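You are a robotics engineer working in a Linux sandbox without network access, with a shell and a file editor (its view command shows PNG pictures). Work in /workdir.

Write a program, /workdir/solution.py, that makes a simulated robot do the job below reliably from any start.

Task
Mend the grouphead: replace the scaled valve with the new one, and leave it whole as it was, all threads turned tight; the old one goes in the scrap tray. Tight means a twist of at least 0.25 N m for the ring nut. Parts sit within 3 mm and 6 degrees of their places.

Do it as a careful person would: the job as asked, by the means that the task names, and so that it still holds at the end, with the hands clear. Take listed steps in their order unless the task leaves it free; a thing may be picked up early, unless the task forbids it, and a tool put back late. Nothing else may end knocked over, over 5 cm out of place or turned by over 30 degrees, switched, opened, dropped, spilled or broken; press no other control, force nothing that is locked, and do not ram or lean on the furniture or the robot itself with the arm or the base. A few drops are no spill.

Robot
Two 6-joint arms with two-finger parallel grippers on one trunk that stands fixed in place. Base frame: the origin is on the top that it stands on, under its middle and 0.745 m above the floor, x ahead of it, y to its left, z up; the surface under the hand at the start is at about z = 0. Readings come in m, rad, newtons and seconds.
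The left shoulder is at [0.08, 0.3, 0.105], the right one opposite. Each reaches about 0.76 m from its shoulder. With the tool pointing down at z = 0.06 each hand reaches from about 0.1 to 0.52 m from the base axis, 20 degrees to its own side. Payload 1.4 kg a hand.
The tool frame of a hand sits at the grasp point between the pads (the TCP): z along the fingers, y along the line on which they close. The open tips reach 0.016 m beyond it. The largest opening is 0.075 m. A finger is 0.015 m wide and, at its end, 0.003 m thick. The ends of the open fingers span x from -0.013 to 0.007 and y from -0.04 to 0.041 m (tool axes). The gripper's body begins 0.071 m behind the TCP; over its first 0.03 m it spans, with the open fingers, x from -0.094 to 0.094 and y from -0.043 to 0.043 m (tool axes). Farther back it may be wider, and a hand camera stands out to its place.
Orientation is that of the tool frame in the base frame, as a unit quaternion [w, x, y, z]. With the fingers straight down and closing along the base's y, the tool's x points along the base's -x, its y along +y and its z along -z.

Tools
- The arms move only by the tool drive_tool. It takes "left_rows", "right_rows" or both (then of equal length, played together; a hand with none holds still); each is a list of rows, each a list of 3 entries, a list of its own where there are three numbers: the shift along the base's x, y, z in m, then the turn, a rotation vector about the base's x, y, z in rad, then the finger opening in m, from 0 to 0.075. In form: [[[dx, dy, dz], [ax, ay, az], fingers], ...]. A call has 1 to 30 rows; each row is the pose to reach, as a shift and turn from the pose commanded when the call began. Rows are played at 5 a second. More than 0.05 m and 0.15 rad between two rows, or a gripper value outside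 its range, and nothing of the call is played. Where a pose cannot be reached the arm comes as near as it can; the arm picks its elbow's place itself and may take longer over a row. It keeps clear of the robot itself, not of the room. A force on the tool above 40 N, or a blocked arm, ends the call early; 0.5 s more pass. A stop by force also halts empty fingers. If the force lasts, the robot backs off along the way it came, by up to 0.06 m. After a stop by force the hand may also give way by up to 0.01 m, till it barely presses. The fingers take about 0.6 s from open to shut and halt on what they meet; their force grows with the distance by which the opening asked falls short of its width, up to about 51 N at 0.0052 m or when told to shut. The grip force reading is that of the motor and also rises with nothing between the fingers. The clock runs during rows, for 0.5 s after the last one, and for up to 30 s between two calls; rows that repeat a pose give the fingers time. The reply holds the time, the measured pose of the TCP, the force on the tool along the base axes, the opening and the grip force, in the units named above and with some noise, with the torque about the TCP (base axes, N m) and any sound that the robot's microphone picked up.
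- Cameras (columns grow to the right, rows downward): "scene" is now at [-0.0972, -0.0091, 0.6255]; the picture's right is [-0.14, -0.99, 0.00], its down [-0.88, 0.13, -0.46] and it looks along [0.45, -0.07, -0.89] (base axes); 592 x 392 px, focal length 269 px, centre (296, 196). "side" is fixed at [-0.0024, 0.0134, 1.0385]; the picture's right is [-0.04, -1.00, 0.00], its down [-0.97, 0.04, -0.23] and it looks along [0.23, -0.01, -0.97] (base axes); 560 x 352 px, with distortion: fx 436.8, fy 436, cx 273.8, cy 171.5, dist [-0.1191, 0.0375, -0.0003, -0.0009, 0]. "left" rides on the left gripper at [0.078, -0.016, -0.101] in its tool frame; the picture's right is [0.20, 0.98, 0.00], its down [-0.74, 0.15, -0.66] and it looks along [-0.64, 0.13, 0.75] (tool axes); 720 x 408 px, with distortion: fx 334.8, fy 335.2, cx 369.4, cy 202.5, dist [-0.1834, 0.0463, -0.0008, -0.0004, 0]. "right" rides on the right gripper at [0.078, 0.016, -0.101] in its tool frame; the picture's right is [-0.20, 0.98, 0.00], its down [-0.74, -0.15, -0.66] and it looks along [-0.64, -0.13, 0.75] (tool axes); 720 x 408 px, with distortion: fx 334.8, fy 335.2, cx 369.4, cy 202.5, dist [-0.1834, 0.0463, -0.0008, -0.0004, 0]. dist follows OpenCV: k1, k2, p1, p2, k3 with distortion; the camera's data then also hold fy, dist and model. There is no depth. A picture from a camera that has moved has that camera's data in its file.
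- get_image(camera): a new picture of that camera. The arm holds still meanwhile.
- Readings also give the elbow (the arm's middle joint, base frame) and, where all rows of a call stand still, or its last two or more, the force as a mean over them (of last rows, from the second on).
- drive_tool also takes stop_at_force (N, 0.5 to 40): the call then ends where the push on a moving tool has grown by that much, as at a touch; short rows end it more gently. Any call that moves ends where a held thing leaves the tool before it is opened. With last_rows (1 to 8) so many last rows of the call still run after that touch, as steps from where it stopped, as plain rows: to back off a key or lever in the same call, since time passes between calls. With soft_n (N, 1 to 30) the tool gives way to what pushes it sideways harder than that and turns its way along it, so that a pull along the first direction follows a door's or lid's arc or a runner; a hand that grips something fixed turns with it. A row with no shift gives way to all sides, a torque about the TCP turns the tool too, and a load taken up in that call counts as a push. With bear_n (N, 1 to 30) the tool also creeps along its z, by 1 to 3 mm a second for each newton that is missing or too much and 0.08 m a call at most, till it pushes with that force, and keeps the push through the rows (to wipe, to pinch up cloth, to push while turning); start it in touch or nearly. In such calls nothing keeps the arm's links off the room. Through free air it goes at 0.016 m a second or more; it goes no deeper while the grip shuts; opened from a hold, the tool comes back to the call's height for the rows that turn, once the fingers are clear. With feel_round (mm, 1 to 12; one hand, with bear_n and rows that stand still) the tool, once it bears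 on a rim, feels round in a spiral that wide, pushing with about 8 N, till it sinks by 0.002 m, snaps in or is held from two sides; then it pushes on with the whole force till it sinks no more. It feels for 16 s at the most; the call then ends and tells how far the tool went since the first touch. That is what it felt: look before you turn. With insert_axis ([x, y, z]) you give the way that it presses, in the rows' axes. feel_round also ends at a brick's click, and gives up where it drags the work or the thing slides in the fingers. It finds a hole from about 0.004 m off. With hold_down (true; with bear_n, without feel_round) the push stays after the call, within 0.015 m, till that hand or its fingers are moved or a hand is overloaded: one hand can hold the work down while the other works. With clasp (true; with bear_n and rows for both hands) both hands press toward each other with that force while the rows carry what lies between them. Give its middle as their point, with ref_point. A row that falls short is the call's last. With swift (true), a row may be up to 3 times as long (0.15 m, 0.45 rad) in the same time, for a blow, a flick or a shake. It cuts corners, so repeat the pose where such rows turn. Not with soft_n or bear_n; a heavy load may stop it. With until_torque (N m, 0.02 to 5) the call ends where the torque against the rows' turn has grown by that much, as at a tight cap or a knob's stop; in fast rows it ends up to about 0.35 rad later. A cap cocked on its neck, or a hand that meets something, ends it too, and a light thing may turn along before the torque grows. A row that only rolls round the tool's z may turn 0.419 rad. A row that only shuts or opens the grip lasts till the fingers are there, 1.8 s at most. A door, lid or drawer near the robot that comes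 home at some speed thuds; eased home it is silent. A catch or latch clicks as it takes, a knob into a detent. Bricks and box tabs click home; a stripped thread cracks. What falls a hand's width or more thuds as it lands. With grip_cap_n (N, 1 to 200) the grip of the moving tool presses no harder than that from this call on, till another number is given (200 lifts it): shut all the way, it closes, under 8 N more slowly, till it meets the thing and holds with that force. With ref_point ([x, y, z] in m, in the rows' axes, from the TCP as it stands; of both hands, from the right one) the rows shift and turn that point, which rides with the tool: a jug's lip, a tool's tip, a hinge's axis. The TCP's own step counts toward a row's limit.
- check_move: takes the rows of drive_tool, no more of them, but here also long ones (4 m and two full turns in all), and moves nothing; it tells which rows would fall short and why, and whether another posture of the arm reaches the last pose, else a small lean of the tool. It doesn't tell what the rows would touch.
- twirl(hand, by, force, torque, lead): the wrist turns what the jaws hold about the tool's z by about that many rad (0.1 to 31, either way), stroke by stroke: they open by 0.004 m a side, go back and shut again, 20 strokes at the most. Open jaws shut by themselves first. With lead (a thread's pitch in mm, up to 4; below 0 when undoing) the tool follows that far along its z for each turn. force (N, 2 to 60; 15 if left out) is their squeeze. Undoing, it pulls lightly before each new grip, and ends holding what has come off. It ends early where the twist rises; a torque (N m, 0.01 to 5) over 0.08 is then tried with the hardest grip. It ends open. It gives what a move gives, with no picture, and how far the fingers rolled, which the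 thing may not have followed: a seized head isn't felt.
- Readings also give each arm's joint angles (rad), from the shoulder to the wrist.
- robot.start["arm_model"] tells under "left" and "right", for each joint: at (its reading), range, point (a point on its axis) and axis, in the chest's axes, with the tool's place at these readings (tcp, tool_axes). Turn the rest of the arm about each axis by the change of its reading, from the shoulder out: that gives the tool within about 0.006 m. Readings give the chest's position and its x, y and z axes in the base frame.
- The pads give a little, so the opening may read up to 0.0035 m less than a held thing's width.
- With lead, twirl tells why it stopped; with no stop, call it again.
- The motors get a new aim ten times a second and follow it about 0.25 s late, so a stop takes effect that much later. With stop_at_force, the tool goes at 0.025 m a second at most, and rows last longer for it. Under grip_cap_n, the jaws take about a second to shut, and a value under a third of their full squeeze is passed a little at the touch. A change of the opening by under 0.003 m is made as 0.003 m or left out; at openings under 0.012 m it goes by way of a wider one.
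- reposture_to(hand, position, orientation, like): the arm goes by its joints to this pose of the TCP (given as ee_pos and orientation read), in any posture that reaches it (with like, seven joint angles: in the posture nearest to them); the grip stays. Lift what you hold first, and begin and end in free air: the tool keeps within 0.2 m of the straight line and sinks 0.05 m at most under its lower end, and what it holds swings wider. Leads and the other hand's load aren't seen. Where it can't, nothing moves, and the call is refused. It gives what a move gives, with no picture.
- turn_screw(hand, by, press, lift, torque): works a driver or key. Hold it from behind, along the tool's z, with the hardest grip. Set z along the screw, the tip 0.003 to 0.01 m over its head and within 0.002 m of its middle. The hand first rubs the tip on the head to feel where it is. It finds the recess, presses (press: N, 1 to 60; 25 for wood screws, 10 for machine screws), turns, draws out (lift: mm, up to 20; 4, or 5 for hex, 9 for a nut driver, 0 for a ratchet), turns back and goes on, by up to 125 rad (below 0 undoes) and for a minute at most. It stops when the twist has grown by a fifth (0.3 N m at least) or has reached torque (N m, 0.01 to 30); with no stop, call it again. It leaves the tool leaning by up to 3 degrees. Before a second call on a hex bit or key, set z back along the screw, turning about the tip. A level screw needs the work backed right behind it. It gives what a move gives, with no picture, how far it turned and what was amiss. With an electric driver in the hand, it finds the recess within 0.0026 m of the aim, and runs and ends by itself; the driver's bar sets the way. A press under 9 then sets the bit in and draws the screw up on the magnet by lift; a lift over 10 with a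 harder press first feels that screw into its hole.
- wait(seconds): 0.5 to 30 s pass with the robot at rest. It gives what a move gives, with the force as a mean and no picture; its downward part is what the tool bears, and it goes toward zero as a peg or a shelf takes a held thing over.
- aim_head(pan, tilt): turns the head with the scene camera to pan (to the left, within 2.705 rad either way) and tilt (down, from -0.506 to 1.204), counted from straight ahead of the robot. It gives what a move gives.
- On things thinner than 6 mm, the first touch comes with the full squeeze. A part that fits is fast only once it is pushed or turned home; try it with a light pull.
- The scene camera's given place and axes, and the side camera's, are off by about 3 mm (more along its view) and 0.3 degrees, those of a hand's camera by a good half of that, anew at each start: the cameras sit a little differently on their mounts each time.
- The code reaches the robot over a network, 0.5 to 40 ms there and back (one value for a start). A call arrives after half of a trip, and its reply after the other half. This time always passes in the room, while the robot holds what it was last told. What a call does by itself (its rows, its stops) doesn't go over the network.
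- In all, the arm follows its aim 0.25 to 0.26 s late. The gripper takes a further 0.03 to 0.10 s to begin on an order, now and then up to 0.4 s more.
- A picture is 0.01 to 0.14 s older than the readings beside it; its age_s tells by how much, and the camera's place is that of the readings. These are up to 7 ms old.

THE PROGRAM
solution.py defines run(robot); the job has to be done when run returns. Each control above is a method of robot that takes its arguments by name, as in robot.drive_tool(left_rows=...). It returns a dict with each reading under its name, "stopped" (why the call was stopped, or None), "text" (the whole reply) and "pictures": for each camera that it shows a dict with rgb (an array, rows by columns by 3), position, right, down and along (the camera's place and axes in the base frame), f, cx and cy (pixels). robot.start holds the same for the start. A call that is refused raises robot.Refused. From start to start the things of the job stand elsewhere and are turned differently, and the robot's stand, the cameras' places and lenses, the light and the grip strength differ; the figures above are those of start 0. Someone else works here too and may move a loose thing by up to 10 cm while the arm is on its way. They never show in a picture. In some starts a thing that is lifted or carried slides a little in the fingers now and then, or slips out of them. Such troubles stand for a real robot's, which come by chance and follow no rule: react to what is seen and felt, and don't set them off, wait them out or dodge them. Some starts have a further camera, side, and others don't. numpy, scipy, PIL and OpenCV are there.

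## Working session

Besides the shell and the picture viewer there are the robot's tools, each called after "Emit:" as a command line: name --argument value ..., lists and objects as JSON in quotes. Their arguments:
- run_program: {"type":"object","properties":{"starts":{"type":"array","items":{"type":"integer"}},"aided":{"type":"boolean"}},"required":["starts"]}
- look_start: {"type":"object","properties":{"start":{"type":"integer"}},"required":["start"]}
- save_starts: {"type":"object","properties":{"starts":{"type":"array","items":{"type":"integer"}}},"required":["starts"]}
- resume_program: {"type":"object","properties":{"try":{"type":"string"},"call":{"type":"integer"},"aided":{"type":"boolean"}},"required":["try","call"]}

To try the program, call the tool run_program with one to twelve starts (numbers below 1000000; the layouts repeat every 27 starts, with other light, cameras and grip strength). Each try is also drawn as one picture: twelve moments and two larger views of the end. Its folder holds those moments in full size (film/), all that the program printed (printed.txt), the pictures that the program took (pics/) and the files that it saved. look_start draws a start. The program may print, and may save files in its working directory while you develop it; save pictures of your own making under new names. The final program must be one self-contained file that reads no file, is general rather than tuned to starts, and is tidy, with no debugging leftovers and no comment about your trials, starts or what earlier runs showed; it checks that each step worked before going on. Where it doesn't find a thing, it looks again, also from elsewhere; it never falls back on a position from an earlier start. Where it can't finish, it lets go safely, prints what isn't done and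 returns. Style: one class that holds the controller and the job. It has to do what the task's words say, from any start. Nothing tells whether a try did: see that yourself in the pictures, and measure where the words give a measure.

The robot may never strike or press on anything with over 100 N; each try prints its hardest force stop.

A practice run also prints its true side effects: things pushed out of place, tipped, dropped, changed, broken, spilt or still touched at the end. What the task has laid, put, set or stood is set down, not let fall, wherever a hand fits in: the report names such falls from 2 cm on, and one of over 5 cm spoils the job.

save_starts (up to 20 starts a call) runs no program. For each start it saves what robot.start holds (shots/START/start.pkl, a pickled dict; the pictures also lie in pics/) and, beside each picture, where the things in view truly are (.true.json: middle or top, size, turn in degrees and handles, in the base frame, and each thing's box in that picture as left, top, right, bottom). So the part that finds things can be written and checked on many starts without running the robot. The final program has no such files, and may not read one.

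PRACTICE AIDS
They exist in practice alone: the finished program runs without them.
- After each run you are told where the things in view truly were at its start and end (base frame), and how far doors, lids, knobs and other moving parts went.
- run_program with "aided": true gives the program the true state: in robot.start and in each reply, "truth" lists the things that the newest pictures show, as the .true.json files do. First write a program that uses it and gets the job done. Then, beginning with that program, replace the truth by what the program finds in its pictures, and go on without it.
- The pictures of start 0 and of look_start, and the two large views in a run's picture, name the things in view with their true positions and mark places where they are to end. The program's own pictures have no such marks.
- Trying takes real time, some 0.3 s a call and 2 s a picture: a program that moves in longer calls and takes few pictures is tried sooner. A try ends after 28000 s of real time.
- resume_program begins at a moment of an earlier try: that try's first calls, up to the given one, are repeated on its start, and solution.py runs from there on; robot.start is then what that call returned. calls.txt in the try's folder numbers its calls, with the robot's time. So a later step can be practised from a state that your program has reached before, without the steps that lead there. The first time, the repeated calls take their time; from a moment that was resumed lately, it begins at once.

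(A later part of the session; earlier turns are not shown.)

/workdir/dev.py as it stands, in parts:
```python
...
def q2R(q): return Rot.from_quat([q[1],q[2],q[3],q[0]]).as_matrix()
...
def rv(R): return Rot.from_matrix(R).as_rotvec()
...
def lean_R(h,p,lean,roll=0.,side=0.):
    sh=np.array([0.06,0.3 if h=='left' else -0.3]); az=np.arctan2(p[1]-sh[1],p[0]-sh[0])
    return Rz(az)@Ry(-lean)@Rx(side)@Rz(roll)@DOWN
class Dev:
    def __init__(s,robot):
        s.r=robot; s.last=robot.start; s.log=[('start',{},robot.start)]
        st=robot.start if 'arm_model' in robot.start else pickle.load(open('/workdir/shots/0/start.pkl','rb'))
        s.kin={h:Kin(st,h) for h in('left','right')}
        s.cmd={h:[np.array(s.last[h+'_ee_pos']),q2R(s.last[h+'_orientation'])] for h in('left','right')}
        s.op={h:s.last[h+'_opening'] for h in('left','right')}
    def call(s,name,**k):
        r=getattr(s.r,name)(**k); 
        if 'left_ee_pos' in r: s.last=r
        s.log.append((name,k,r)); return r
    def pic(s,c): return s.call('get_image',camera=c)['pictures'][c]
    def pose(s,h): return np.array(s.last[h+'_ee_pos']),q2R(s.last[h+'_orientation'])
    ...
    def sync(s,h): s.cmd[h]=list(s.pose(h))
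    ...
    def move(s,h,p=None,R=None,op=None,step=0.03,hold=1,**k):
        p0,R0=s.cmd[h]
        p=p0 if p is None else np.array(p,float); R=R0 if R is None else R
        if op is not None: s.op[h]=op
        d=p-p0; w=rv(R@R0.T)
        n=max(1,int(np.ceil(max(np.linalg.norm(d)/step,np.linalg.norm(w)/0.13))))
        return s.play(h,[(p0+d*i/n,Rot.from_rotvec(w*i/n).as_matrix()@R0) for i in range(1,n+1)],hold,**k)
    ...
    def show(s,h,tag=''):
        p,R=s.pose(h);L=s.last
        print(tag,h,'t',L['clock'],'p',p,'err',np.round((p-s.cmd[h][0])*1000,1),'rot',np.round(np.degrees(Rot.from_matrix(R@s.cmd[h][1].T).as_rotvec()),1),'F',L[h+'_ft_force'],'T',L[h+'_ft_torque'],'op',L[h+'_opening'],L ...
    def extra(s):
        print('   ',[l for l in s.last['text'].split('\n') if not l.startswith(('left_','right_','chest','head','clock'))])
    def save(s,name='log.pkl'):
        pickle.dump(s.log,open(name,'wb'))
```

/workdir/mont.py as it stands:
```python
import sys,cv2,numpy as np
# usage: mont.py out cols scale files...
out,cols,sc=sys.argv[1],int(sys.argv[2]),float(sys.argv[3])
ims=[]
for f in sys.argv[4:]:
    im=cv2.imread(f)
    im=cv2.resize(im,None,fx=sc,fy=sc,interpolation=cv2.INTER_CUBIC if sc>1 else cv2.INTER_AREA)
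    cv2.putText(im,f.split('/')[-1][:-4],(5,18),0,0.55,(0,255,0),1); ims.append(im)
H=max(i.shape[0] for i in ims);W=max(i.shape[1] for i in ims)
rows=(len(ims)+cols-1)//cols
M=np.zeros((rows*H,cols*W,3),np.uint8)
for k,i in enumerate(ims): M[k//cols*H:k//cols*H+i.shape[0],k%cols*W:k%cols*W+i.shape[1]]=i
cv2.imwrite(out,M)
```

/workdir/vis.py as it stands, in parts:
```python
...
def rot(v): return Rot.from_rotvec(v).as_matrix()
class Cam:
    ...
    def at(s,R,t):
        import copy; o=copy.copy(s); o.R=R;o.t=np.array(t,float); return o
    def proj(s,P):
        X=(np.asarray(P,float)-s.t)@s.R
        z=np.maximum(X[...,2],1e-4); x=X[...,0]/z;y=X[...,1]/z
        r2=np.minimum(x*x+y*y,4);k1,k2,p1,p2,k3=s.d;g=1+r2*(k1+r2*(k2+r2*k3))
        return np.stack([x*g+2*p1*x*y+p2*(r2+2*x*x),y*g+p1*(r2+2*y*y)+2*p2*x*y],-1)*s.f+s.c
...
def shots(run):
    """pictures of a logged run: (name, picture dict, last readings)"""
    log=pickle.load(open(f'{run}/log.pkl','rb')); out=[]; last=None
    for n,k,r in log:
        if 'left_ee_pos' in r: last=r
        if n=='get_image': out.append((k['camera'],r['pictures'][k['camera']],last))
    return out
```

View /workdir/tmp/a.png

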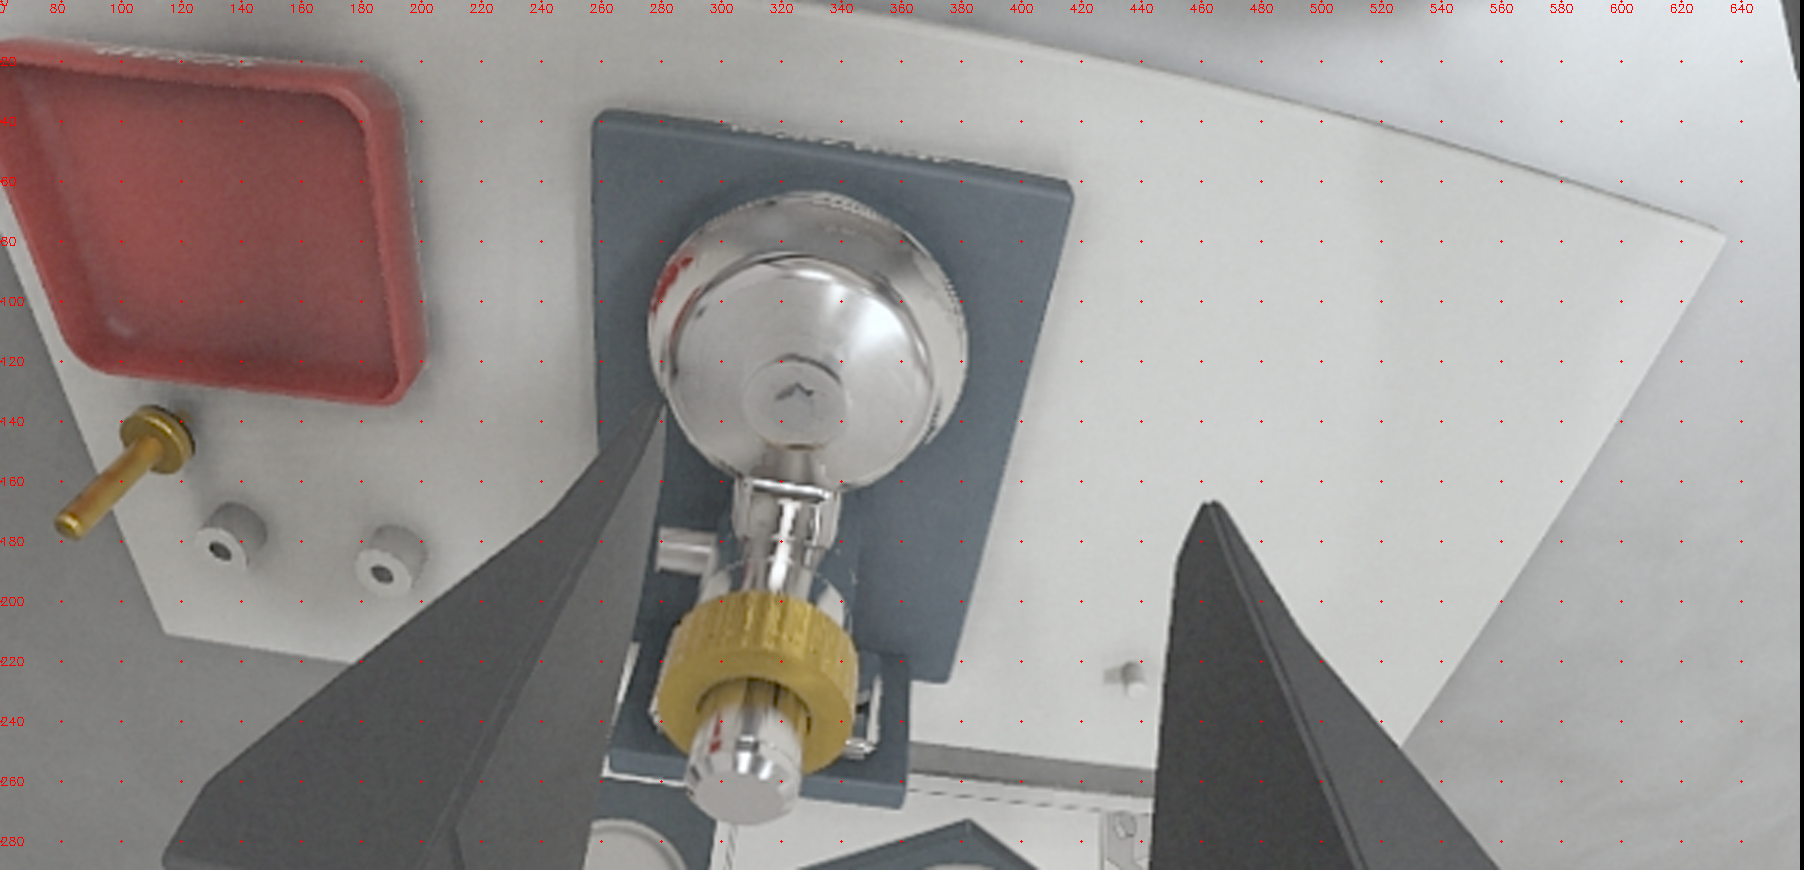

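View /workdir/tmp/c.png

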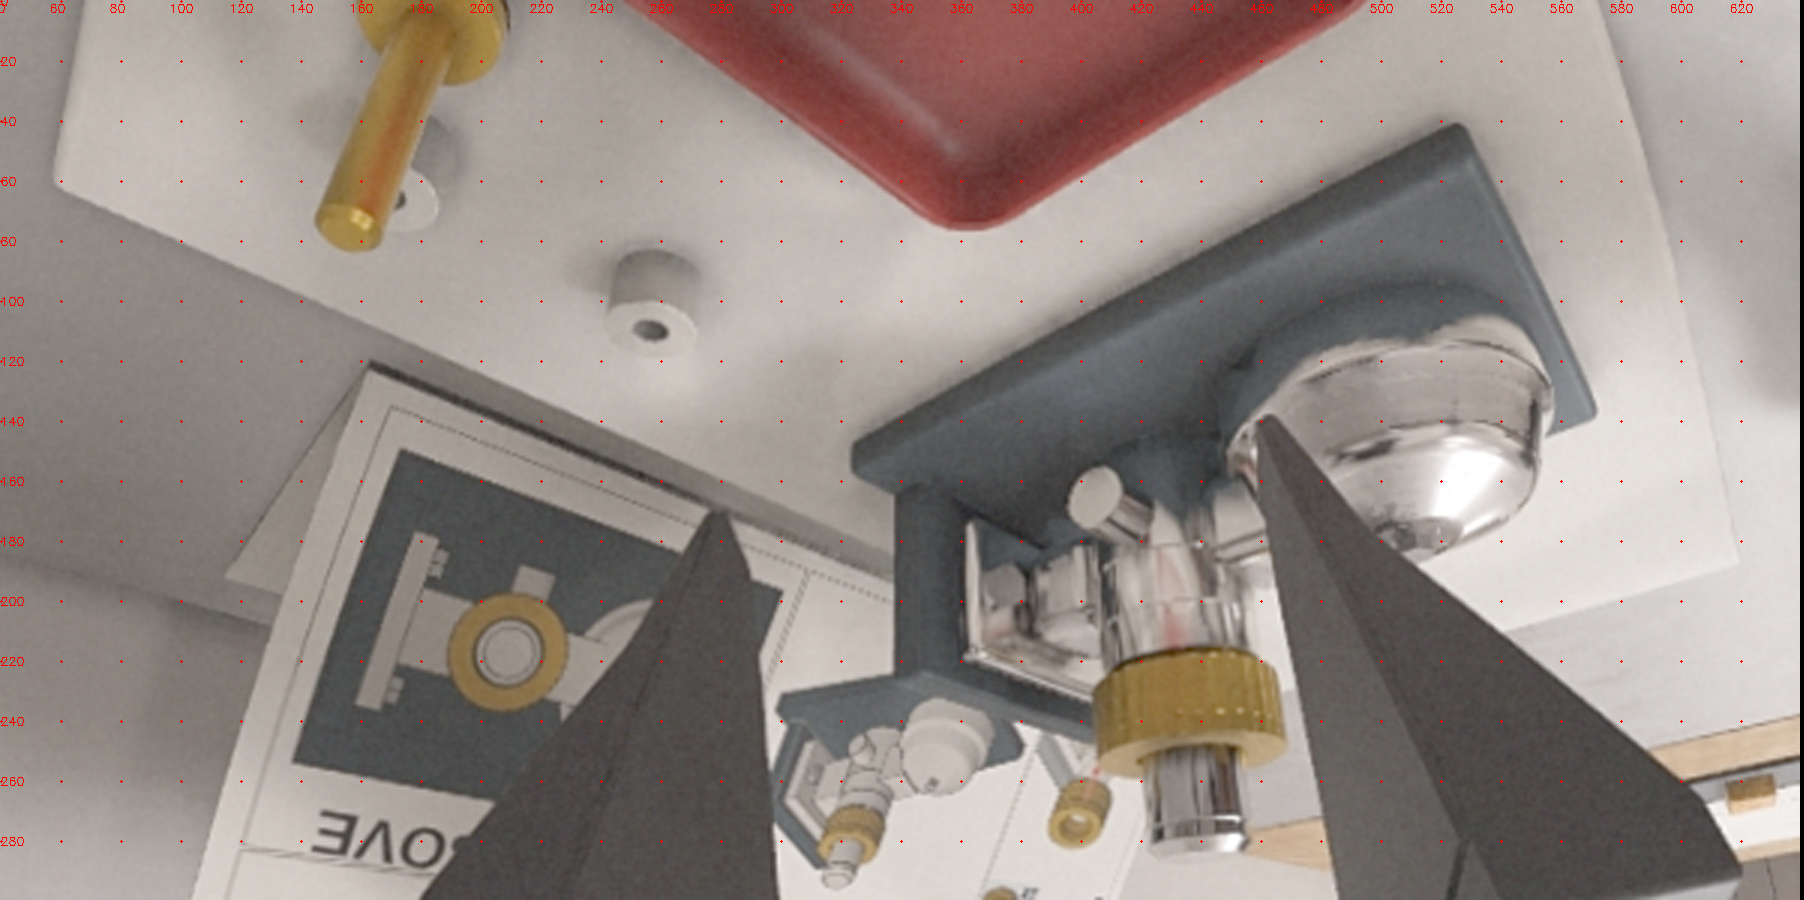

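```bash
cd /workdir; cat > trk.py <<'EOF'
from vis import *
from dev import q2R
G=dict(px0=-0.110,px1=0.065,py=0.060,pz=0.022,pr=0.003,ux0=0.050,ux1=0.065,uy=0.045,uz=0.082,ur=0.003,
       bx0=-0.140,bx1=0.110,by0=-0.25,by1=0.25,bz=0.012,
       s1x=0.045,s1y=-0.135,s2x=0.045,s2y=-0.195,sz=0.024,sr=0.009,sh=0.003,gx=0.06,gy=0.11,gz=0.027,gr=0.004,
       dx=-0.06,nx=0.,ny=0.,nr=0.0238,nz0=0.087,nz1=0.106,cz=0.131,cr=0.012)
EZ=np.array([0,0,1.])
def seg(a,b,o,step):
    a=np.array(a,float);b=np.array(b,float);n=max(1,int(round(step if step>=1 else np.linalg.norm(b-a)/step)))
    t=(np.arange(n)+.5)/n;T=(b-a)/np.linalg.norm(b-a)
    return np.hstack([a+t[:,None]*(b-a),np.tile(T,(n,1)),np.tile(o,(n,1))])
def box_outline(lo,hi,r,eye,step=0.005,skip=()):
    lo=np.array(lo)+r;hi=np.array(hi)-r;out=[];I=np.eye(3)
    for k in range(3):
        i,j=(k+1)%3,(k+2)%3
        for si in(-1,1):
            for sj in(-1,1):
                a=lo.copy();a[i]=hi[i] if si>0 else lo[i];a[j]=hi[j] if sj>0 else lo[j];b=a.copy();b[k]=hi[k]
                v=np.array([(eye-a)[i]*si,(eye-a)[j]*sj]);D=np.linalg.norm(v);ph=np.arctan2(v[1],v[0]);dl=np.arccos(r/D)
                for th in(ph+dl,ph-dl):
                    if np.cos(th)>0 and np.sin(th)>0:
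                        o=I[i]*si*np.cos(th)+I[j]*sj*np.sin(th);out.append(seg(a+r*o,b+r*o,o,step))
    return np.vstack(out)
def circle(c,r,n,axis=EZ):
    u=np.cross(axis,[1,0,0.] if abs(axis[0])<.9 else [0,1.,0]);u/=np.linalg.norm(u);v=np.cross(axis,u)
    a=np.arange(n)*2*np.pi/n;O=np.outer(np.cos(a),u)+np.outer(np.sin(a),v)
    return np.hstack([c+r*O,np.cross(axis,O),O])
def flanks(c0,c1,r,eye,n):
    c0=np.array(c0,float);c1=np.array(c1,float);ax=(c1-c0)/np.linalg.norm(c1-c0);v=eye-c0;v=v-ax*(v@ax);D=np.linalg.norm(v)
    if D<=r*1.05: return np.zeros((0,9))
    v/=D;w=np.cross(ax,v);cs=r/D;sn=np.sqrt(1-cs*cs)
    return np.vstack([seg(c0+r*o,c1+r*o,o,n) for o in(v*cs+w*sn,v*cs-w*sn)])
def hit_box(P,D,lo,hi,t1=1.):
    with np.errstate(all='ignore'):
        a=(np.array(lo)-P)/D;b=(np.array(hi)-P)/D
    return np.maximum(np.minimum(a,b).max(1),0)<np.minimum(np.maximum(a,b).min(1),t1)
def hit_cyl(P,D,c,r,z0,z1,t1=1.):
    with np.errstate(all='ignore'):
        a=(z0-P[:,2])/D[:,2];b=(z1-P[:,2])/D[:,2]
    lo=np.maximum(np.minimum(a,b),0);hi=np.minimum(np.maximum(a,b),t1)
    Q=P[:,:2]-c;t=np.clip(-(Q*D[:,:2]).sum(1)/((D[:,:2]**2).sum(1)+1e-12),lo,hi)
    return (lo<hi)&(np.linalg.norm(Q+t[:,None]*D[:,:2],axis=1)<r)
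def hidden(P,eye,g,top=0.135):
    D=eye-P
    return hit_cyl(P,D,[g['dx'],0],0.044,0.02,0.07)|hit_cyl(P,D,[0,0],0.027,0.02,0.108)|hit_cyl(P,D,[0,0],0.016,0.02,top)|hit_box(P,D,[-0.03,-0.02,0.02],[0.05,0.02,0.07])|hit_box(P,D,[-0.01,-0.043,0.04],[0.01,0,0.06])|hit_box(P,D,[0.04,-0.038,0.025],[0.05,0.038,0.078])
def model(g,eye,nut=True,vis=True):
    out=[]
    def add(E,pol,name,hid=None):
        if len(E): out.append((name,E,pol,np.zeros(len(E),bool) if hid is None else hid))
    plo,phi=[g['px0'],-g['py'],g['bz']],[g['px1'],g['py'],g['pz']];ulo,uhi=[g['ux0'],-g['uy'],g['pz']-0.005],[g['ux1'],g['uy'],g['uz']]
    def hid(P,up=True):
        h=hidden(P,eye,g)
        if up: h|=hit_box(P,eye-P,np.array(ulo)-.002,np.array(uhi)+.002)
        return h
    def hid2(P): return hid(P)|hit_box(P,eye-P,np.array(plo)-.002,np.array(phi)+.002)
    E=box_outline(plo,phi,g['pr'],eye);add(E,1,'plate',hid(E[:,:3]))
    E=box_outline(ulo,uhi,g['ur'],eye);P=E[:,:3];add(E,1,'upright',hid(P,False)|hit_box(P,P-eye,np.array(plo)-.002,np.array(phi)+.002)|(P[:,2]<g['pz']))
    z=g['bz'];C=[(g['bx0'],g['by0'],z),(g['bx1'],g['by0'],z),(g['bx1'],g['by1'],z),(g['bx0'],g['by1'],z)]
    for k,o in enumerate([(0,-1,0),(1,0,0),(0,1,0),(-1,0,0)]):
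        E=seg(C[k],C[(k+1)%4],o,[25,50,25,50][k]);near=(eye-C[k])@o>-0.003
        add(E,-1 if near else 0,'board%d%s'%(k,'n' if near else ''),hid2(E[:,:3]))
    for k in'12':
        c=np.array([g['s'+k+'x'],g['s'+k+'y'],g['sz']]);E=circle(c,g['sh'],8);add(E,1,'hole'+k,hid2(E[:,:3]))
        E=circle(c,g['sr'],16);add(E,-1,'sock'+k,hid2(E[:,:3])|((eye-E[:,:3])[:,:2]*E[:,6:8]).sum(1).__lt__(0))
    E=circle(np.array([g['gx'],g['gy'],g['gz']]),g['gr'],12);add(E,-1,'peg',hid2(E[:,:3])|((eye-E[:,:3])[:,:2]*E[:,6:8]).sum(1).__lt__(0))
    if nut:
        c=np.array([g['nx'],g['ny'],0])
        add(flanks(c+EZ*(g['nz0']+.002),c+EZ*(g['nz1']-.002),g['nr'],eye,5),2,'nutside')
        E=circle(c+EZ*g['nz0'],g['nr'],36);add(E,2,'nutlow',((eye-E[:,:3])*E[:,6:]).sum(1)<0.01)
        E=circle(c+EZ*g['nz1'],g['nr'],36);add(E,2,'nuttop',(((eye-E[:,:3])*E[:,6:]).sum(1)>-0.01)|hit_cyl(E[:,:3],eye-E[:,:3],[0,0],0.016,0.1,0.133))
    return out
# fingers: tool frame, |y| measured from the inner face
FING=np.array([[7.5,0,14],[8.5,2.5,13],[-4,0,14],[8.5,7.5,-13.7],[-24,0,-14],[8.5,26.5,-50],[8.5,26,-72],[8.5,0,-72],[-45,0,-45],[-45,0,-72],[-20,26,-72]])/1000
def grip_mask(h,op,cam_tool,grow=5):
    m=np.zeros((408,720),np.uint8)
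    def poly(P):
        P=np.array(P);Q=(P[:,None]*np.linspace(0,1,6)[:,None,None,None]+P[None]*np.linspace(1,0,6)[:,None,None,None]).reshape(-1,3)
        cv2.fillConvexPoly(m,cv2.convexHull(np.round(cam_tool.proj(Q)).astype(np.int32)),1)
    for s in(-1,1):
        F=(FING+[0,op/2,0])*[1,s,1]
        poly(F[:5]);poly(F[3:])
    s=1 if h=='left' else -1
    poly([[x,s*(op/2+y),z] for x in(0.009,-0.01) for y in(-0.037,0.026) for z in(-0.064,-0.085)])
    poly([[x,y,z] for x in(0.012,-0.01) for y in(-0.045,0.045) for z in(-0.071,-0.09)])
    m[385:,150:600]=1
    return cv2.dilate(m,np.ones((2*grow+1,)*2,np.uint8))
def channels(rgb):
    f=rgb.astype(np.float32);g=np.log(f.mean(2)+12)
    y=np.log(f[...,2]+12)-np.log((f[...,0]+f[...,1])/2+12)
    return g,y
def profiles(img,u,n,L,w=1.):
    s=np.arange(-L-1,L+1.01,0.5);t=np.stack([-n[:,1],n[:,0]],1);acc=0
    for k in(-w,0,w):
        X=(u[:,None]+s[None,:,None]*n[:,None]+k*t[:,None]).astype(np.float32)
        acc=acc+cv2.remap(img,X[...,0],X[...,1],cv2.INTER_LINEAR,borderMode=cv2.BORDER_REPLICATE)
    acc/=3
    return s[2:-2],(acc[:,4:]+acc[:,3:-1]-acc[:,1:-3]-acc[:,:-4])/2
def project_edges(cam,E):
    u=cam.proj(E[:,:3]);t=cam.proj(E[:,:3]+2e-4*E[:,3:6])-u;t/=np.linalg.norm(t,axis=1)[:,None]+1e-12
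    n=np.stack([t[:,1],-t[:,0]],1);n*=np.sign(((cam.proj(E[:,:3]+2e-4*E[:,6:9])-u)*n).sum(1))[:,None]
    return u,n
def gather(cam,M,mask):
    E=np.vstack([m[1] for m in M]);pol=np.concatenate([[m[2]]*len(m[1]) for m in M]);hid=np.concatenate([m[3] for m in M])
    name=np.concatenate([[m[0]]*len(m[1]) for m in M])
    u,n=project_edges(cam,E);H,W=cam.rgb.shape[:2]
    X=(E[:,:3]-cam.t)@cam.R
    ok=~hid&(u[:,0]>3)&(u[:,0]<W-4)&(u[:,1]>3)&(u[:,1]<H-4)&(X[:,2]>0.02)
    if mask is not None: ok&=mask[np.clip(u[:,1],0,H-1).astype(int),np.clip(u[:,0],0,W-1).astype(int)]==0
    return E,pol,name,u,n,ok
def response(ch,u,n,pol,L,mask=None):
    s,r=profiles(ch[0],u,n,L)
    r=np.where(pol[:,None]==0,np.abs(r),r*np.sign(pol)[:,None])
    if (pol==2).any(): r[pol==2]=profiles(ch[1],u[pol==2],n[pol==2],L)[1]
    if mask is not None:
        X=(u[:,None]+s[None,:,None]*n[:,None]).astype(np.float32);r=r*(cv2.remap(mask,X[...,0],X[...,1],cv2.INTER_NEAREST,borderValue=1)==0)
    return s,r
def peaks(s,r,sig):
    k=np.clip(np.argmax(r*np.exp(-.5*(s/sig)**2)*np.pad((r[:,1:-1]>=r[:,2:])&(r[:,1:-1]>r[:,:-2]),((0,0),(1,1))),1),1,len(s)-2);i=np.arange(len(r))
    a,b,c=r[i,k-1],r[i,k],r[i,k+1]
    return s[k]+0.5*np.clip(0.5*(a-c)/np.minimum(a-2*b+c,-1e-9),-1,1),np.where((b>=a)&(b>=c),b,0)
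def nudge(cam,d,piv):
    Rm=rot(d[3:]);return cam.at(Rm@cam.R,piv+Rm@(cam.t-piv)+d[:3])
def jac(cam,P,n,piv):
    u=cam.proj(P);return np.stack([((nudge(cam,1e-5*e,piv).proj(P)-u)*n).sum(1)/1e-5 for e in np.eye(6)],1)
def track(cam,modelf,mask,piv,sig=(0.006,0.06),rng=np.random.default_rng(0)):
    ch=channels(cam.rgb);S=np.repeat(sig,3);tot=np.zeros(6)
    # coarse: sample
    for rnd,(L,blur,k) in enumerate([(44,4,1.),(24,2.5,0.4),(10,1.2,0.15)]):
        E,pol,name,u,n,ok=gather(cam,modelf(cam.t),mask);E,pol,u,n=E[ok],pol[ok],u[ok],n[ok]
        s,r=response(ch,u,n,pol,L,mask);r=np.clip(r,0,0.35)
        r=cv2.GaussianBlur(cv2.dilate(r.astype(np.float32),np.ones((1,int(2*blur)|1))),(0,1),blur*2)
        J=jac(cam,E[:,:3],n,piv);mu=np.zeros(6);C=np.diag((S*k)**2)
        for it in range(6):
            D=rng.multivariate_normal(mu,C,1500);ix=np.clip(np.round((D@J.T+L)*2).astype(int),0,len(s)-1)
            sc=r[np.arange(len(r))[None],ix].sum(1)-0.3*(((D+tot)/S)**2).sum(1);b=D[np.argsort(-sc)[:25]];mu=b.mean(0);C=np.cov(b.T)*1.5+np.diag((S*0.01)**2)
        cam=nudge(cam,b[0],piv);tot+=b[0]
    for L,c in[(5,2),(4,1.5),(3,1),(3,0.8),(3,0.8)]:
        E,pol,name,u,n,ok=gather(cam,modelf(cam.t),mask);E,pol,name,u,n=E[ok],pol[ok],name[ok],u[ok],n[ok]
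        d,a=peaks(*response(ch,u,n,pol,L,mask),L/1.5);w0=np.clip((a-0.02)/0.1,0,1);J=jac(cam,E[:,:3],n,piv);x=np.zeros(6)
        for _ in range(5):
            w=w0/(1+((d-J@x)/c)**2)**2/0.5**2;A=(J.T*w)@J+np.diag(S**-2.);x=np.linalg.solve(A,(J.T*w)@d-tot/S**2)
        cam=nudge(cam,x,piv);tot+=x
    return cam,dict(d=d-J@x,a=a,w=w*.25,name=name,u=u,n=n,pt=u+d[:,None]*n,cov=np.linalg.inv(A),tot=tot)
def draw(cam,M,mask,sc=2):
    im=cv2.resize((255*(cam.rgb[...,::-1]/255.)**0.7).astype(np.uint8),None,fx=sc,fy=sc,interpolation=cv2.INTER_CUBIC)
    E,pol,name,u,n,ok=gather(cam,M,mask)
    for p in u[ok]: cv2.circle(im,tuple(np.round((p+.5)*sc-.5).astype(int)),1,(0,255,0),-1)
    if mask is not None:
        for c in cv2.findContours(mask,cv2.RETR_LIST,cv2.CHAIN_APPROX_NONE)[0]: cv2.polylines(im,[(c*sc).astype(np.int32)],True,(255,0,0))
    return im
def setup(h,c,r,org):
    cam=Cam(c);cam=cam.at(cam.R,cam.t-org);R=q2R(r[h+'_orientation']);p=np.array(r[h+'_ee_pos'])-org
    return cam,p,R,grip_mask(h,r[h+'_opening'],cam.at(R.T@cam.R,R.T@(cam.t-p)))
EOF
cat > t1.py <<'EOF'
from trk import *
import time
org=np.array([0.3,0.125,0]);ims=[]
for i,(h,c,r) in enumerate(shots('runs/004_start0')):
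    if h=='scene': continue
    cam,p,R,mask=setup(h,c,r,org);t=time.time()
    c2,info=track(cam,lambda e:model(G,e),mask,p)
    print(i,h,np.round(info['tot'][:3]*1000,1),np.round(np.degrees(info['tot'][3:]),1),len(info['d']),round(info['w'].sum()),round(time.time()-t,2))
    cv2.imwrite(f'tmp/t{i:02d}.png',draw(c2,model(G,c2.t),mask))
EOF
python3 t1.py; python3 mont.py tmp/a.png 2 0.65 tmp/t0[2-7].png
```

```text
0 left [-1.   1.4 -0.5] [-1.1 -2.2 -0.6] 148 91 0.18
1 left [-1.8 -3.2 -0.9] [-0.8 -1.4 -0.2] 204 131 0.23
2 left [-1.8 -3.6 -0.3] [-0.7 -1.3 -0.3] 246 141 0.21
3 left [-3.1 -4.8 -0.3] [-0.7 -1.3 -0.5] 172 117 0.31
4 left [-2.6 -4.5 -1. ] [-0.6 -1.5 -0.6] 200 112 0.33
5 left [-2.5 -3.5  0.5] [-0.5 -0.9 -0.2] 171 93 0.31
6 left [-1.7 -3.1  2.1] [-0.5 -1.4 -0.7] 131 78 0.25
7 left [-1.6 -2.7  1.3] [-0.5 -1.  -0.1] 201 115 0.19
8 left [-1.4 -1.5  1.3] [-0.8 -1.2 -0.1] 132 83 0.16
9 left [-2.  -1.9  2.5] [-0.3 -0.9 -0.4] 164 95 0.18
10 left [-0.5 -2.9 -0.7] [-0.7 -1.5 -0.6] 113 102 0.15
11 right [  2.5  -6.2 -11.5] [-0.5  0.7  1.6] 115 72 0.22
12 right [  3.5 -10.9  -4. ] [-1.5 -0.6  2. ] 181 102 0.22
13 right [ 0.1 -7.4 -2.9] [-2.5 -0.7  2.3] 131 83 0.17
14 right [ 3.4 -4.8 -0.1] [-4.  -1.3  1.5] 103 65 0.16
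15 right [ 4.4 -9.1 -3.5] [-3.5 -1.3  1.5] 173 98 0.22
16 right [ 4.5 -8.8 -4. ] [-3.4 -1.7  1.2] 120 68 0.22
17 right [ 2.9 -8.9 -6.4] [-3.6 -1.4  1.6] 226 123 0.21
18 right [-0.1 -6.3 -1.1] [-2.8 -0.9  1.9] 124 77 0.16
19 right [ 2.9 -6.4 -7.3] [-3.2  0.4  0.9] 126 60 0.16
20 right [  5.4 -10.2  -6.2] [-3.4 -2.1  1.3] 208 125 0.2
21 right [  5.7 -10.   -6.6] [-3.4 -2.1  1.3] 208 123 0.19
23 right [  5.7 -10.1  -6.6] [-3.4 -2.2  1.3] 207 123 0.21
25 right [  5.7 -10.   -6.6] [-3.4 -2.1  1.3] 207 124 0.22
26 left [-3.1 -2.8 -0.7] [-0.7 -1.8 -0.7] 217 125 0.2
```

View /workdir/tmp/a.png

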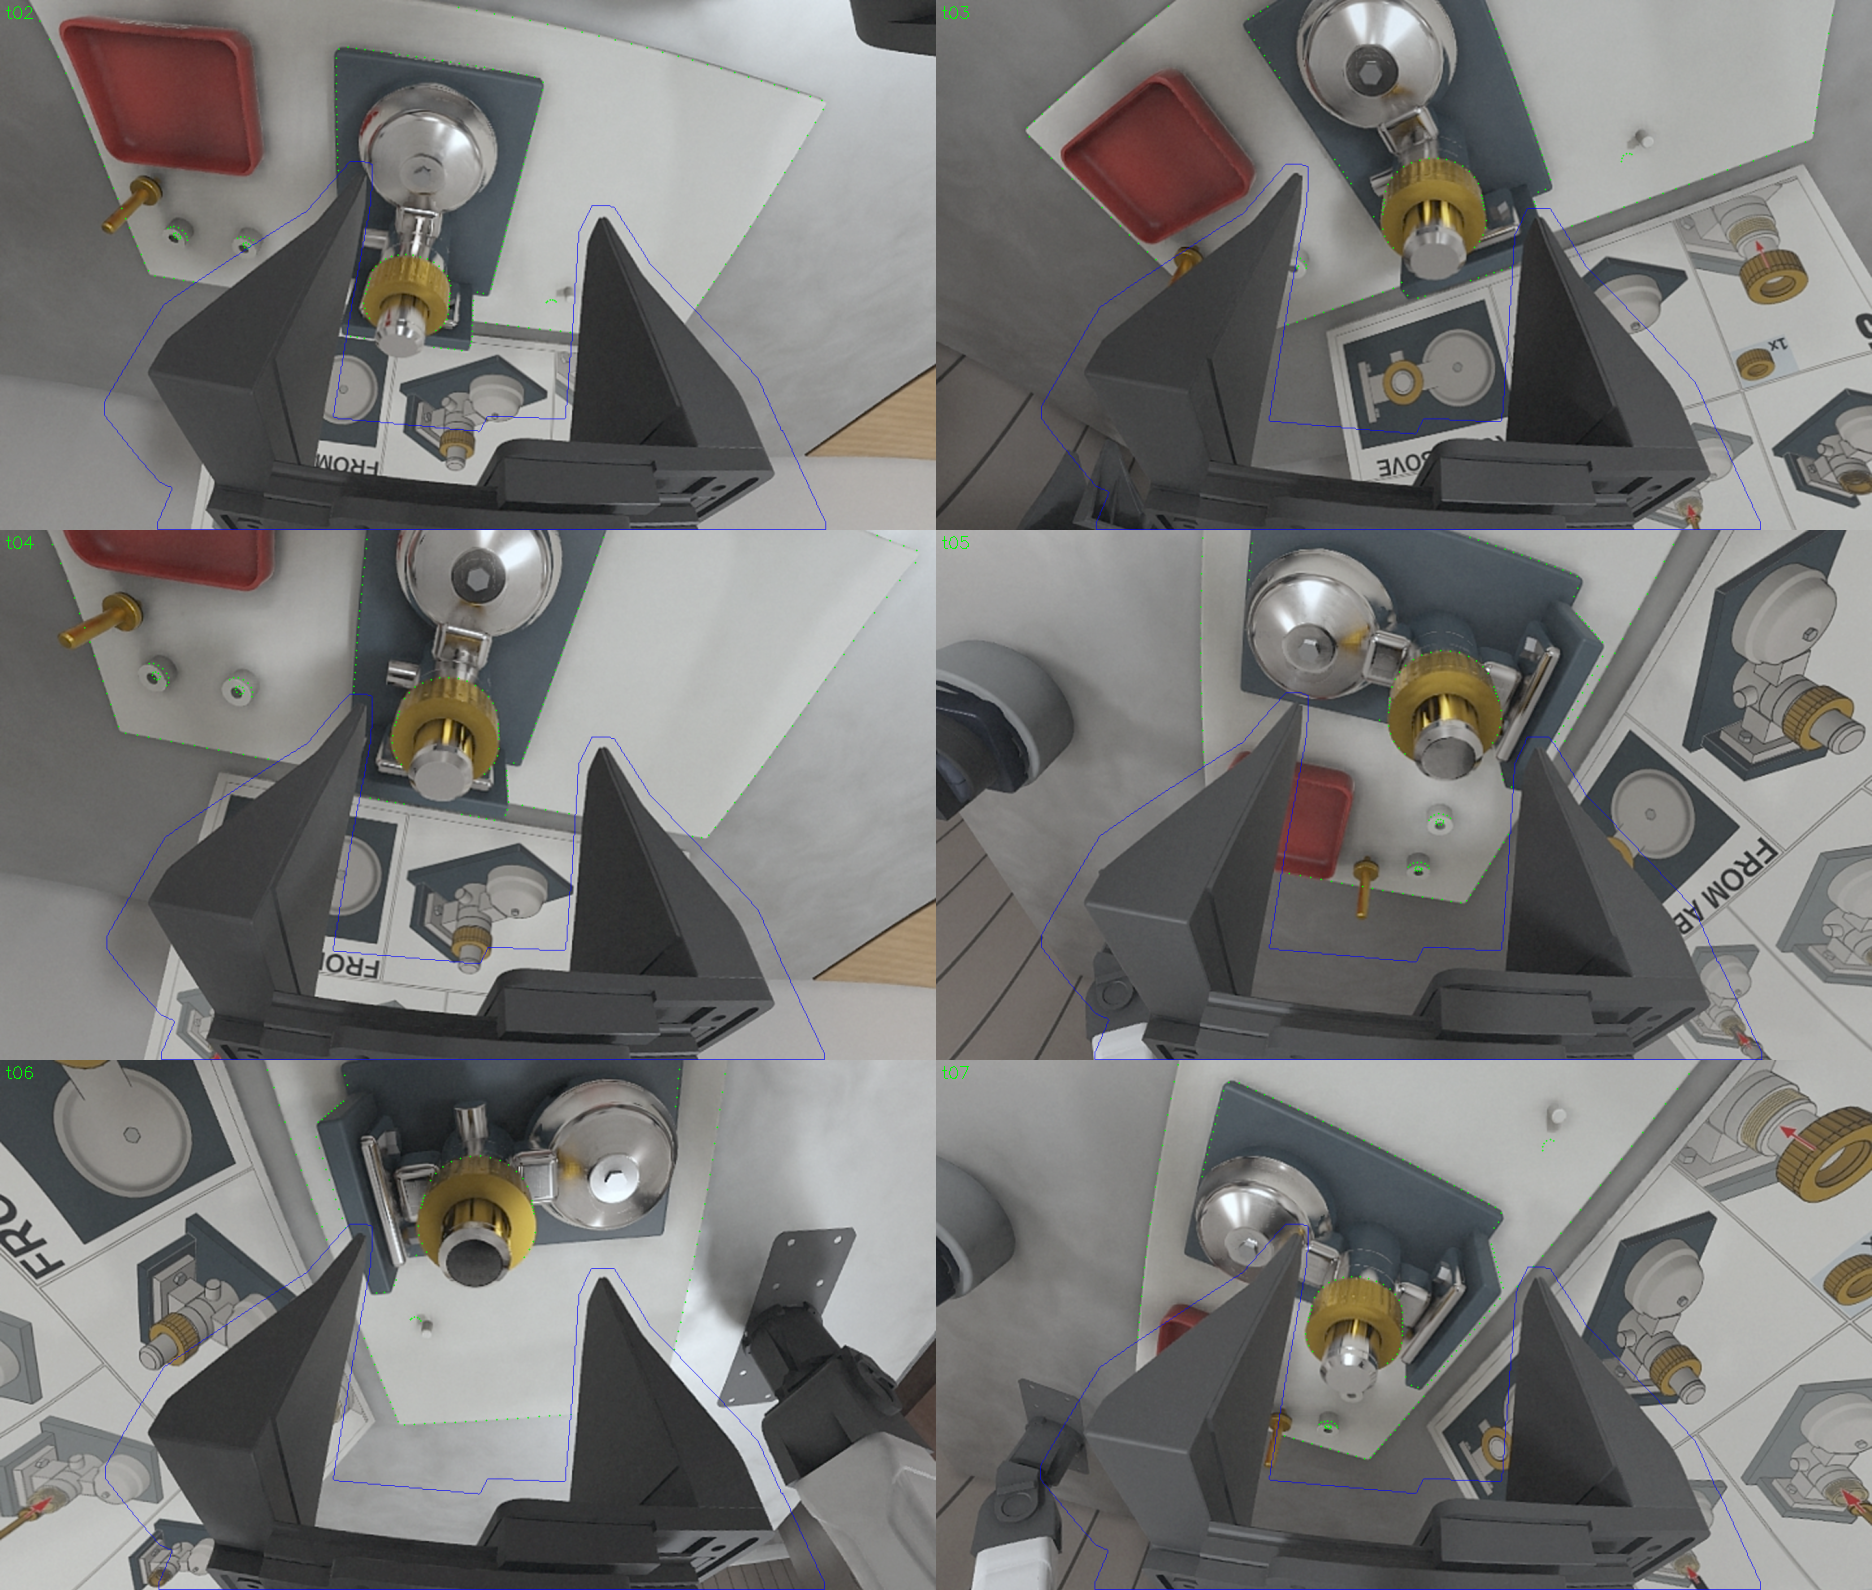

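```bash
cd /workdir; cat > ba.py <<'EOF'
from trk import *
import sys
def bundle(views,g,keys,modelf,iters=6,prior=0.002,Ls=(5,4,3,3,3,3,3,3)):
    for it in range(iters):
        L=Ls[it];nk=len(keys);A=np.eye(nk)/prior**2;b=np.zeros(nk);keep=[];res={}
        for v in views:
            cam=v['cam'];M=modelf(g,cam.t,v);E,pol,name,u,n,ok=gather(cam,M,v['mask'])
            Jg=[]
            for k in keys:
                g2=dict(g);g2[k]+=1e-6;E2=np.vstack([m[1] for m in modelf(g2,cam.t,v)])
                Jg.append(((cam.proj(E2[:,:3])-u)*n).sum(1)/1e-6 if len(E2)==len(E) else np.zeros(len(E)))
            Jg=np.array(Jg).T[ok];E,pol,name,u,n=E[ok],pol[ok],name[ok],u[ok],n[ok]
            d,a=peaks(*response(v['ch'],u,n,pol,L,v['mask']),L/1.5);w=np.clip((a-0.02)/0.1,0,1)/(1+(d/(L/3))**2)**2/0.4**2
            Jc=jac(cam,E[:,:3],n,v['p']);Ac=np.linalg.inv((Jc.T*w)@Jc+np.eye(6)*100);B=(Jc.T*w)@Jg;bc=(Jc.T*w)@d
            A+=(Jg.T*w)@Jg-B.T@Ac@B;b+=(Jg.T*w)@d-B.T@Ac@bc;keep.append((Ac,B,bc))
            for nm in set(name): res.setdefault(nm,[]).append(np.c_[d,a][name==nm])
        x=np.linalg.solve(A,b)
        for k,dx in zip(keys,x): g[k]+=dx
        for v,(Ac,B,bc) in zip(views,keep): v['cam']=nudge(v['cam'],Ac@(bc-B@x),v['p'])
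    print({k:(round(g[k]*1000,2),round(s*1000,2)) for k,s in zip(keys,np.sqrt(np.diag(np.linalg.inv(A))))}.__repr__().replace('np.float64',''))
    for nm in sorted(res):
        r=np.vstack(res[nm]);m=r[:,1]>0.04;print(nm,len(r),m.sum(),'med %.2f mad %.2f amp %.2f'%(np.median(r[m,0]),1.48*np.median(np.abs(r[m,0]-np.median(r[m,0]))),np.median(r[:,1])) if m.any() else '')
if __name__=='__main__':
    g=dict(G);g.update(gx=0.05,gy=0.12,s1x=0.05,s2x=0.05)
    org=np.array([0.3,0.125,0]);views=[]
    for i,(h,c,r) in enumerate(shots('runs/004_start0')):
        if h=='scene' or i in(21,23,25): continue
        cam,p,R,mask=setup(h,c,r,org);c2,info=track(cam,lambda e:model(g,e),mask,p)
        views.append(dict(cam=c2,cam0=cam,mask=mask,p=p,ch=channels(cam.rgb),h=h,i=i))
    keys=[k for k in g if k not in('dx','cz','cr','bz','by0','by1','bx0')]
    bundle(views,g,keys,lambda g,e,v:model(g,e),8)
    for v in views: cv2.imwrite(f"tmp/t{v['i']:02d}.png",draw(v['cam'],model(g,v['cam'].t),v['mask']))
    pickle.dump((g,views),open('tmp/ba.pkl','wb'))
EOF
python3 ba.py
```

```text
{'px0': ((-110.18), (0.04)), 'px1': ((65.05), (0.12)), 'py': ((60.08), (0.04)), 'pz': ((26.73), (0.13)), 'pr': ((5.23), (0.16)), 'ux0': ((50.38), (0.18)), 'ux1': ((62.5), (0.17)), 'uy': ((45.02), (0.11)), 'uz': ((83.26), (0.14)), 'ur': ((2.59), (0.45)), 'bx1': ((109.54), (0.08)), 's1x': ((45.23), (0.07)), 's1y': ((-135.25), (0.05)), 's2x': ((45.26), (0.08)), 's2y': ((-195.41), (0.05)), 'sz': ((27.9), (0.07)), 'sr': ((10.0), (0.04)), 'sh': ((3.62), (0.03)), 'gx': ((51.73), (0.17)), 'gy': ((122.42), (0.09)), 'gz': ((23.54), (0.22)), 'gr': ((-0.83), (0.12)), 'nx': ((0.31), (0.06)), 'ny': ((0.05), (0.03)), 'nr': ((23.39), (0.02)), 'nz0': ((87.74), (0.07)), 'nz1': ((107.5), (0.08))}
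board0 144 141 med -0.01 mad 0.13 amp 0.46
board0n 70 70 med 0.04 mad 0.46 amp 0.32
board1 450 448 med 0.01 mad 0.11 amp 0.45
board2 183 181 med 0.01 mad 0.11 amp 0.21
board3 297 278 med -0.07 mad 0.22 amp 0.26
board3n 96 96 med 0.21 mad 0.23 amp 0.26
hole1 111 108 med 0.01 mad 0.21 amp 0.79
hole2 96 93 med -0.07 mad 0.20 amp 0.84
nutlow 270 270 med 0.00 mad 0.78 amp 0.38
nutside 148 148 med -0.00 mad 0.44 amp 0.32
nuttop 125 125 med 0.06 mad 0.40 amp 0.39
peg 54 50 med 0.06 mad 0.24 amp 0.26
plate 977 972 med -0.01 mad 0.13 amp 0.55
sock1 108 103 med 0.04 mad 0.23 amp 0.25
sock2 103 98 med -0.01 mad 0.26 amp 0.33
upright 331 316 med 0.01 mad 0.11 amp 0.66
```

```bash
cd /workdir; cat > dev2.py <<'EOF'
from dev import *
from trk import *
g0=dict(G);g0.update(px0=-0.1101,py=0.0601,pz=0.0267,pr=0.005,ux0=0.0503,ux1=0.0625,uz=0.0832,bx1=0.1097,s1x=0.0452,s2x=0.0452,s1y=-0.1352,s2y=-0.1953,sz=0.0278,sr=0.01,sh=0.0036,gx=0.05,gy=0.12,nr=0.0234,nz0=0.0877,nz1=0.1075)
class Dev2(Dev):
    def __init__(s,robot,org):
        super().__init__(robot); s.org=np.array(org,float); s.corr={h:(np.zeros(3),np.eye(3)) for h in('left','right')}; s.nut=True
    def fix(s,h):
        c=s.pic(h);cam,p,R,mask=setup(h,c,s.last,s.org)
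        c2,info=track(cam,lambda e:[m for m in model(g0,e,s.nut) if m[0]!='peg'],mask,p)
        dR=c2.R@cam.R.T;pt=c2.t+dR@(p-cam.t);s.corr[h]=(pt-p,dR)
        print('  fix',h,'true',np.round(pt*1000,1),'z axis',np.round(np.degrees((dR@R)[:2,2]),1),'corr',np.round((pt-p)*1000,1),np.round(np.degrees(rv(dR)),1),round(info['w'].sum()),'sd',np.round(np.sqrt(np.diag(info['cov']))[:3]*1000,2))
        return pt,dR@R
    def true(s,h):
        p,R=s.pose(h);dp,dR=s.corr[h];return p-s.org+dp,dR@R
    def goto(s,h,p,R,j=False,it=0,**k):
        dp,dR=s.corr[h];pr=np.array(p)+s.org-dp;Rr=dR.T@R
        r=(s.jmove if j else s.move)(h,pr,Rr,**k)
        for _ in range(it):
            pm,Rm=s.pose(h);r=s.move(h,s.cmd[h][0]+pr-pm,Rr@Rm.T@s.cmd[h][1])
        return r
    def truth(s,*names):
        for t in s.log[-1][2].get('truth',[]):
            if 'centre' in t and not any(w in t['name'] for w in('leaflet','board','tray','spare')): print('     ',t['name'],t['centre'],t['size'],t['yaw'],t['tilt'],t['foot_top_z'])
EOF
cat > solution.py <<'EOF'
import sys,os
sys.path.insert(0,'/workdir')
from dev2 import *
def run(robot):
    d=Dev2(robot,[0.3,0.125,0]);h='left'
    R=lean_R(h,d.org,0)
    d.goto(h,[-0.03,0.1,0.16],R,j=True)
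    d.goto(h,[0,0,0.155],R,j=True);d.fix(h)
    d.goto(h,[0,0,0.125],R,it=2);d.fix(h)
    d.goto(h,[0,0,0.099],R,it=3,step=0.01);d.fix(h);d.show(h);d.truth()
    d.move(h,op=0.056);
    for k in range(4):
        r=d.call('twirl',hand=h,by=-6.0,force=40,lead=-2.0);d.sync(h);d.extra();d.show(h);d.fix(h);d.truth()
    d.save()
EOF
```

```text
(no output)
```

Emit:
run_program --starts '[0]' --aided true

```text
start 0: the program ran to its end; ended at 253 s after 21 calls; force stops 0; side effects: group nut is still touched; picture: runs/006_start0/film.png
truly, at the start (base frame, m): new valve middle [0.301, -0.079, 0.043], turned -7.0 degrees; valve cover middle [0.3, 0.125, 0.108], turned -90.0 degrees; ring nut middle [0.3, 0.125, 0.096], turned -90.0 degrees; scrap tray top [0.23, -0.04, 0.016], turned 90.0 degrees; grouphead leaflet middle [0.532, 0.165, 0.133], turned -90.0 degrees; spare grouphead middle [0.278, 0.125, 0.055], turned -90.0 degrees; white parts board middle [0.285, 0.125, 0.014], turned -90.0 degrees; scrap tray middle [0.23, -0.04, 0.023], turned -90.0 degrees
truly, at the end (base frame, m): new valve middle [0.301, -0.079, 0.043], turned -7.0 degrees; valve cover middle [0.3, 0.125, 0.108], turned -90.0 degrees; ring nut middle [0.3, 0.125, 0.097], turned 25.0 degrees; scrap tray top [0.23, -0.04, 0.016], turned 90.0 degrees; spare grouphead middle [0.278, 0.125, 0.055], turned -90.0 degrees; white parts board middle [0.285, 0.125, 0.014], turned -90.0 degrees; scrap tray middle [0.23, -0.04, 0.023], turned -90.0 degrees; grouphead leaflet middle [0.532, 0.165, 0.133], turned -90.0 degrees
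5, 0.035, 0.046] -90.0 0 [0.085, 0.131]
      ring nut [0.3, 0.125, 0.096] [0.048, 0.048, 0.019] -90.0 0 [0.087, 0.106]
    ['fingers rolled: -1.798', 'strokes: 5']
 left t 87.2 p [0.3004 0.1314 0.0848] err [0. 0. 0.] rot [0. 0. 0.] F [-1.5, 0.5, -0.1] T [-0.04, -0.1, 0.04] op 0.0749 0.1 q [0.48, 0.051, 0.0, 1.932, 1.206, 1.573, 2.053] None
  fix left true [-1.   5.  86.3] z axis [-0.8  0.8] corr [-1.4 -1.4  1.5] [-0.5 -1.5 -0.3] 60 sd [0.05 0.06 0.09]
      new valve [0.301, -0.079, 0.043] [0.022, 0.022, 0.062] -7.0 0 [0.012, 0.074]
      valve cover [0.3, 0.125, 0.108] [0.035, 0.035, 0.046] -90.0 0 [0.085, 0.131]
      ring nut [0.3, 0.125, 0.097] [0.048, 0.048, 0.019] 9.0 0 [0.088, 0.107]
    ['fingers rolled: -0.052', 'strokes: 3']
 left t 151.1 p [0.3003 0.1339 0.084 ] err [0. 0. 0.] rot [0. 0. 0.] F [0.2, -0.7, 1.0] T [0.09, -0.1, 0.05] op 0.0745 0.0 q [0.466, 0.042, 0.0, 1.944, 1.199, 1.562, 2.053] None
  fix left true [-1.2  7.2 85.6] z axis [-1.   0.3] corr [-1.5 -1.7  1.6] [-0.5 -1.5 -0.5] 59 sd [0.05 0.07 0.09]
      new valve [0.301, -0.079, 0.043] [0.022, 0.022, 0.062] -7.0 0 [0.012, 0.074]
      valve cover [0.3, 0.125, 0.108] [0.035, 0.035, 0.046] -90.0 0 [0.085, 0.131]
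      ring nut [0.3, 0.125, 0.097] [0.048, 0.048, 0.019] 10.0 0 [0.088, 0.107]
    ['fingers rolled: -0.052', 'strokes: 3']
 left t 213.3 p [0.3003 0.1369 0.0839] err [0. 0. 0.] rot [0. 0. 0.] F [1.7, -0.5, 1.0] T [0.04, -0.05, -0.01] op 0.0745 0.1 q [0.45, 0.026, 0.0, 1.965, 1.185, 1.552, 2.054] None
  fix left true [-1.2 10.3 85.3] z axis [-0.7 -0.6] corr [-1.5 -1.6  1.4] [-0.5 -1.5 -0.6] 57 sd [0.06 0.07 0.09]
      new valve [0.301, -0.079, 0.043] [0.022, 0.022, 0.062] -7.0 0 [0.012, 0.074]
      valve cover [0.3, 0.125, 0.108] [0.035, 0.035, 0.046] -90.0 0 [0.085, 0.131]
      ring nut [0.3, 0.125, 0.097] [0.048, 0.048, 0.019] 12.0 0 [0.088, 0.107]
    ['fingers rolled: 0.0', 'strokes: 0', 'stopped: the grip shut on nothing']
 left t 253.2 p [0.2991 0.1585 0.0803] err [0. 0. 0.] rot [0. 0. 0.] F [-0.3, -0.1, 0.3] T [0.03, 0.04, 0.03] op 0.0 0.1 q [0.419, 0.021, 0.0, 1.972, 1.222, 1.613, 2.047] the grip shut on nothing
  fix left true [-1.4 33.3 81.6] z axis [-1.4  3.6] corr [-0.5 -0.2  1.3] [-0.4 -1.4 -0.5] 57 sd [0.05 0.06 0.09]
      new valve [0.301, -0.079, 0.043] [0.022, 0.022, 0.062] -7.0 0 [0.012, 0.074]
      valve cover [0.3, 0.125, 0.108] [0.035, 0.035, 0.046] -90.0 0 [0.085, 0.131]
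      ring nut [0.3, 0.125, 0.097] [0.048, 0.048, 0.019] 25.0 0 [0.088, 0.107]
```

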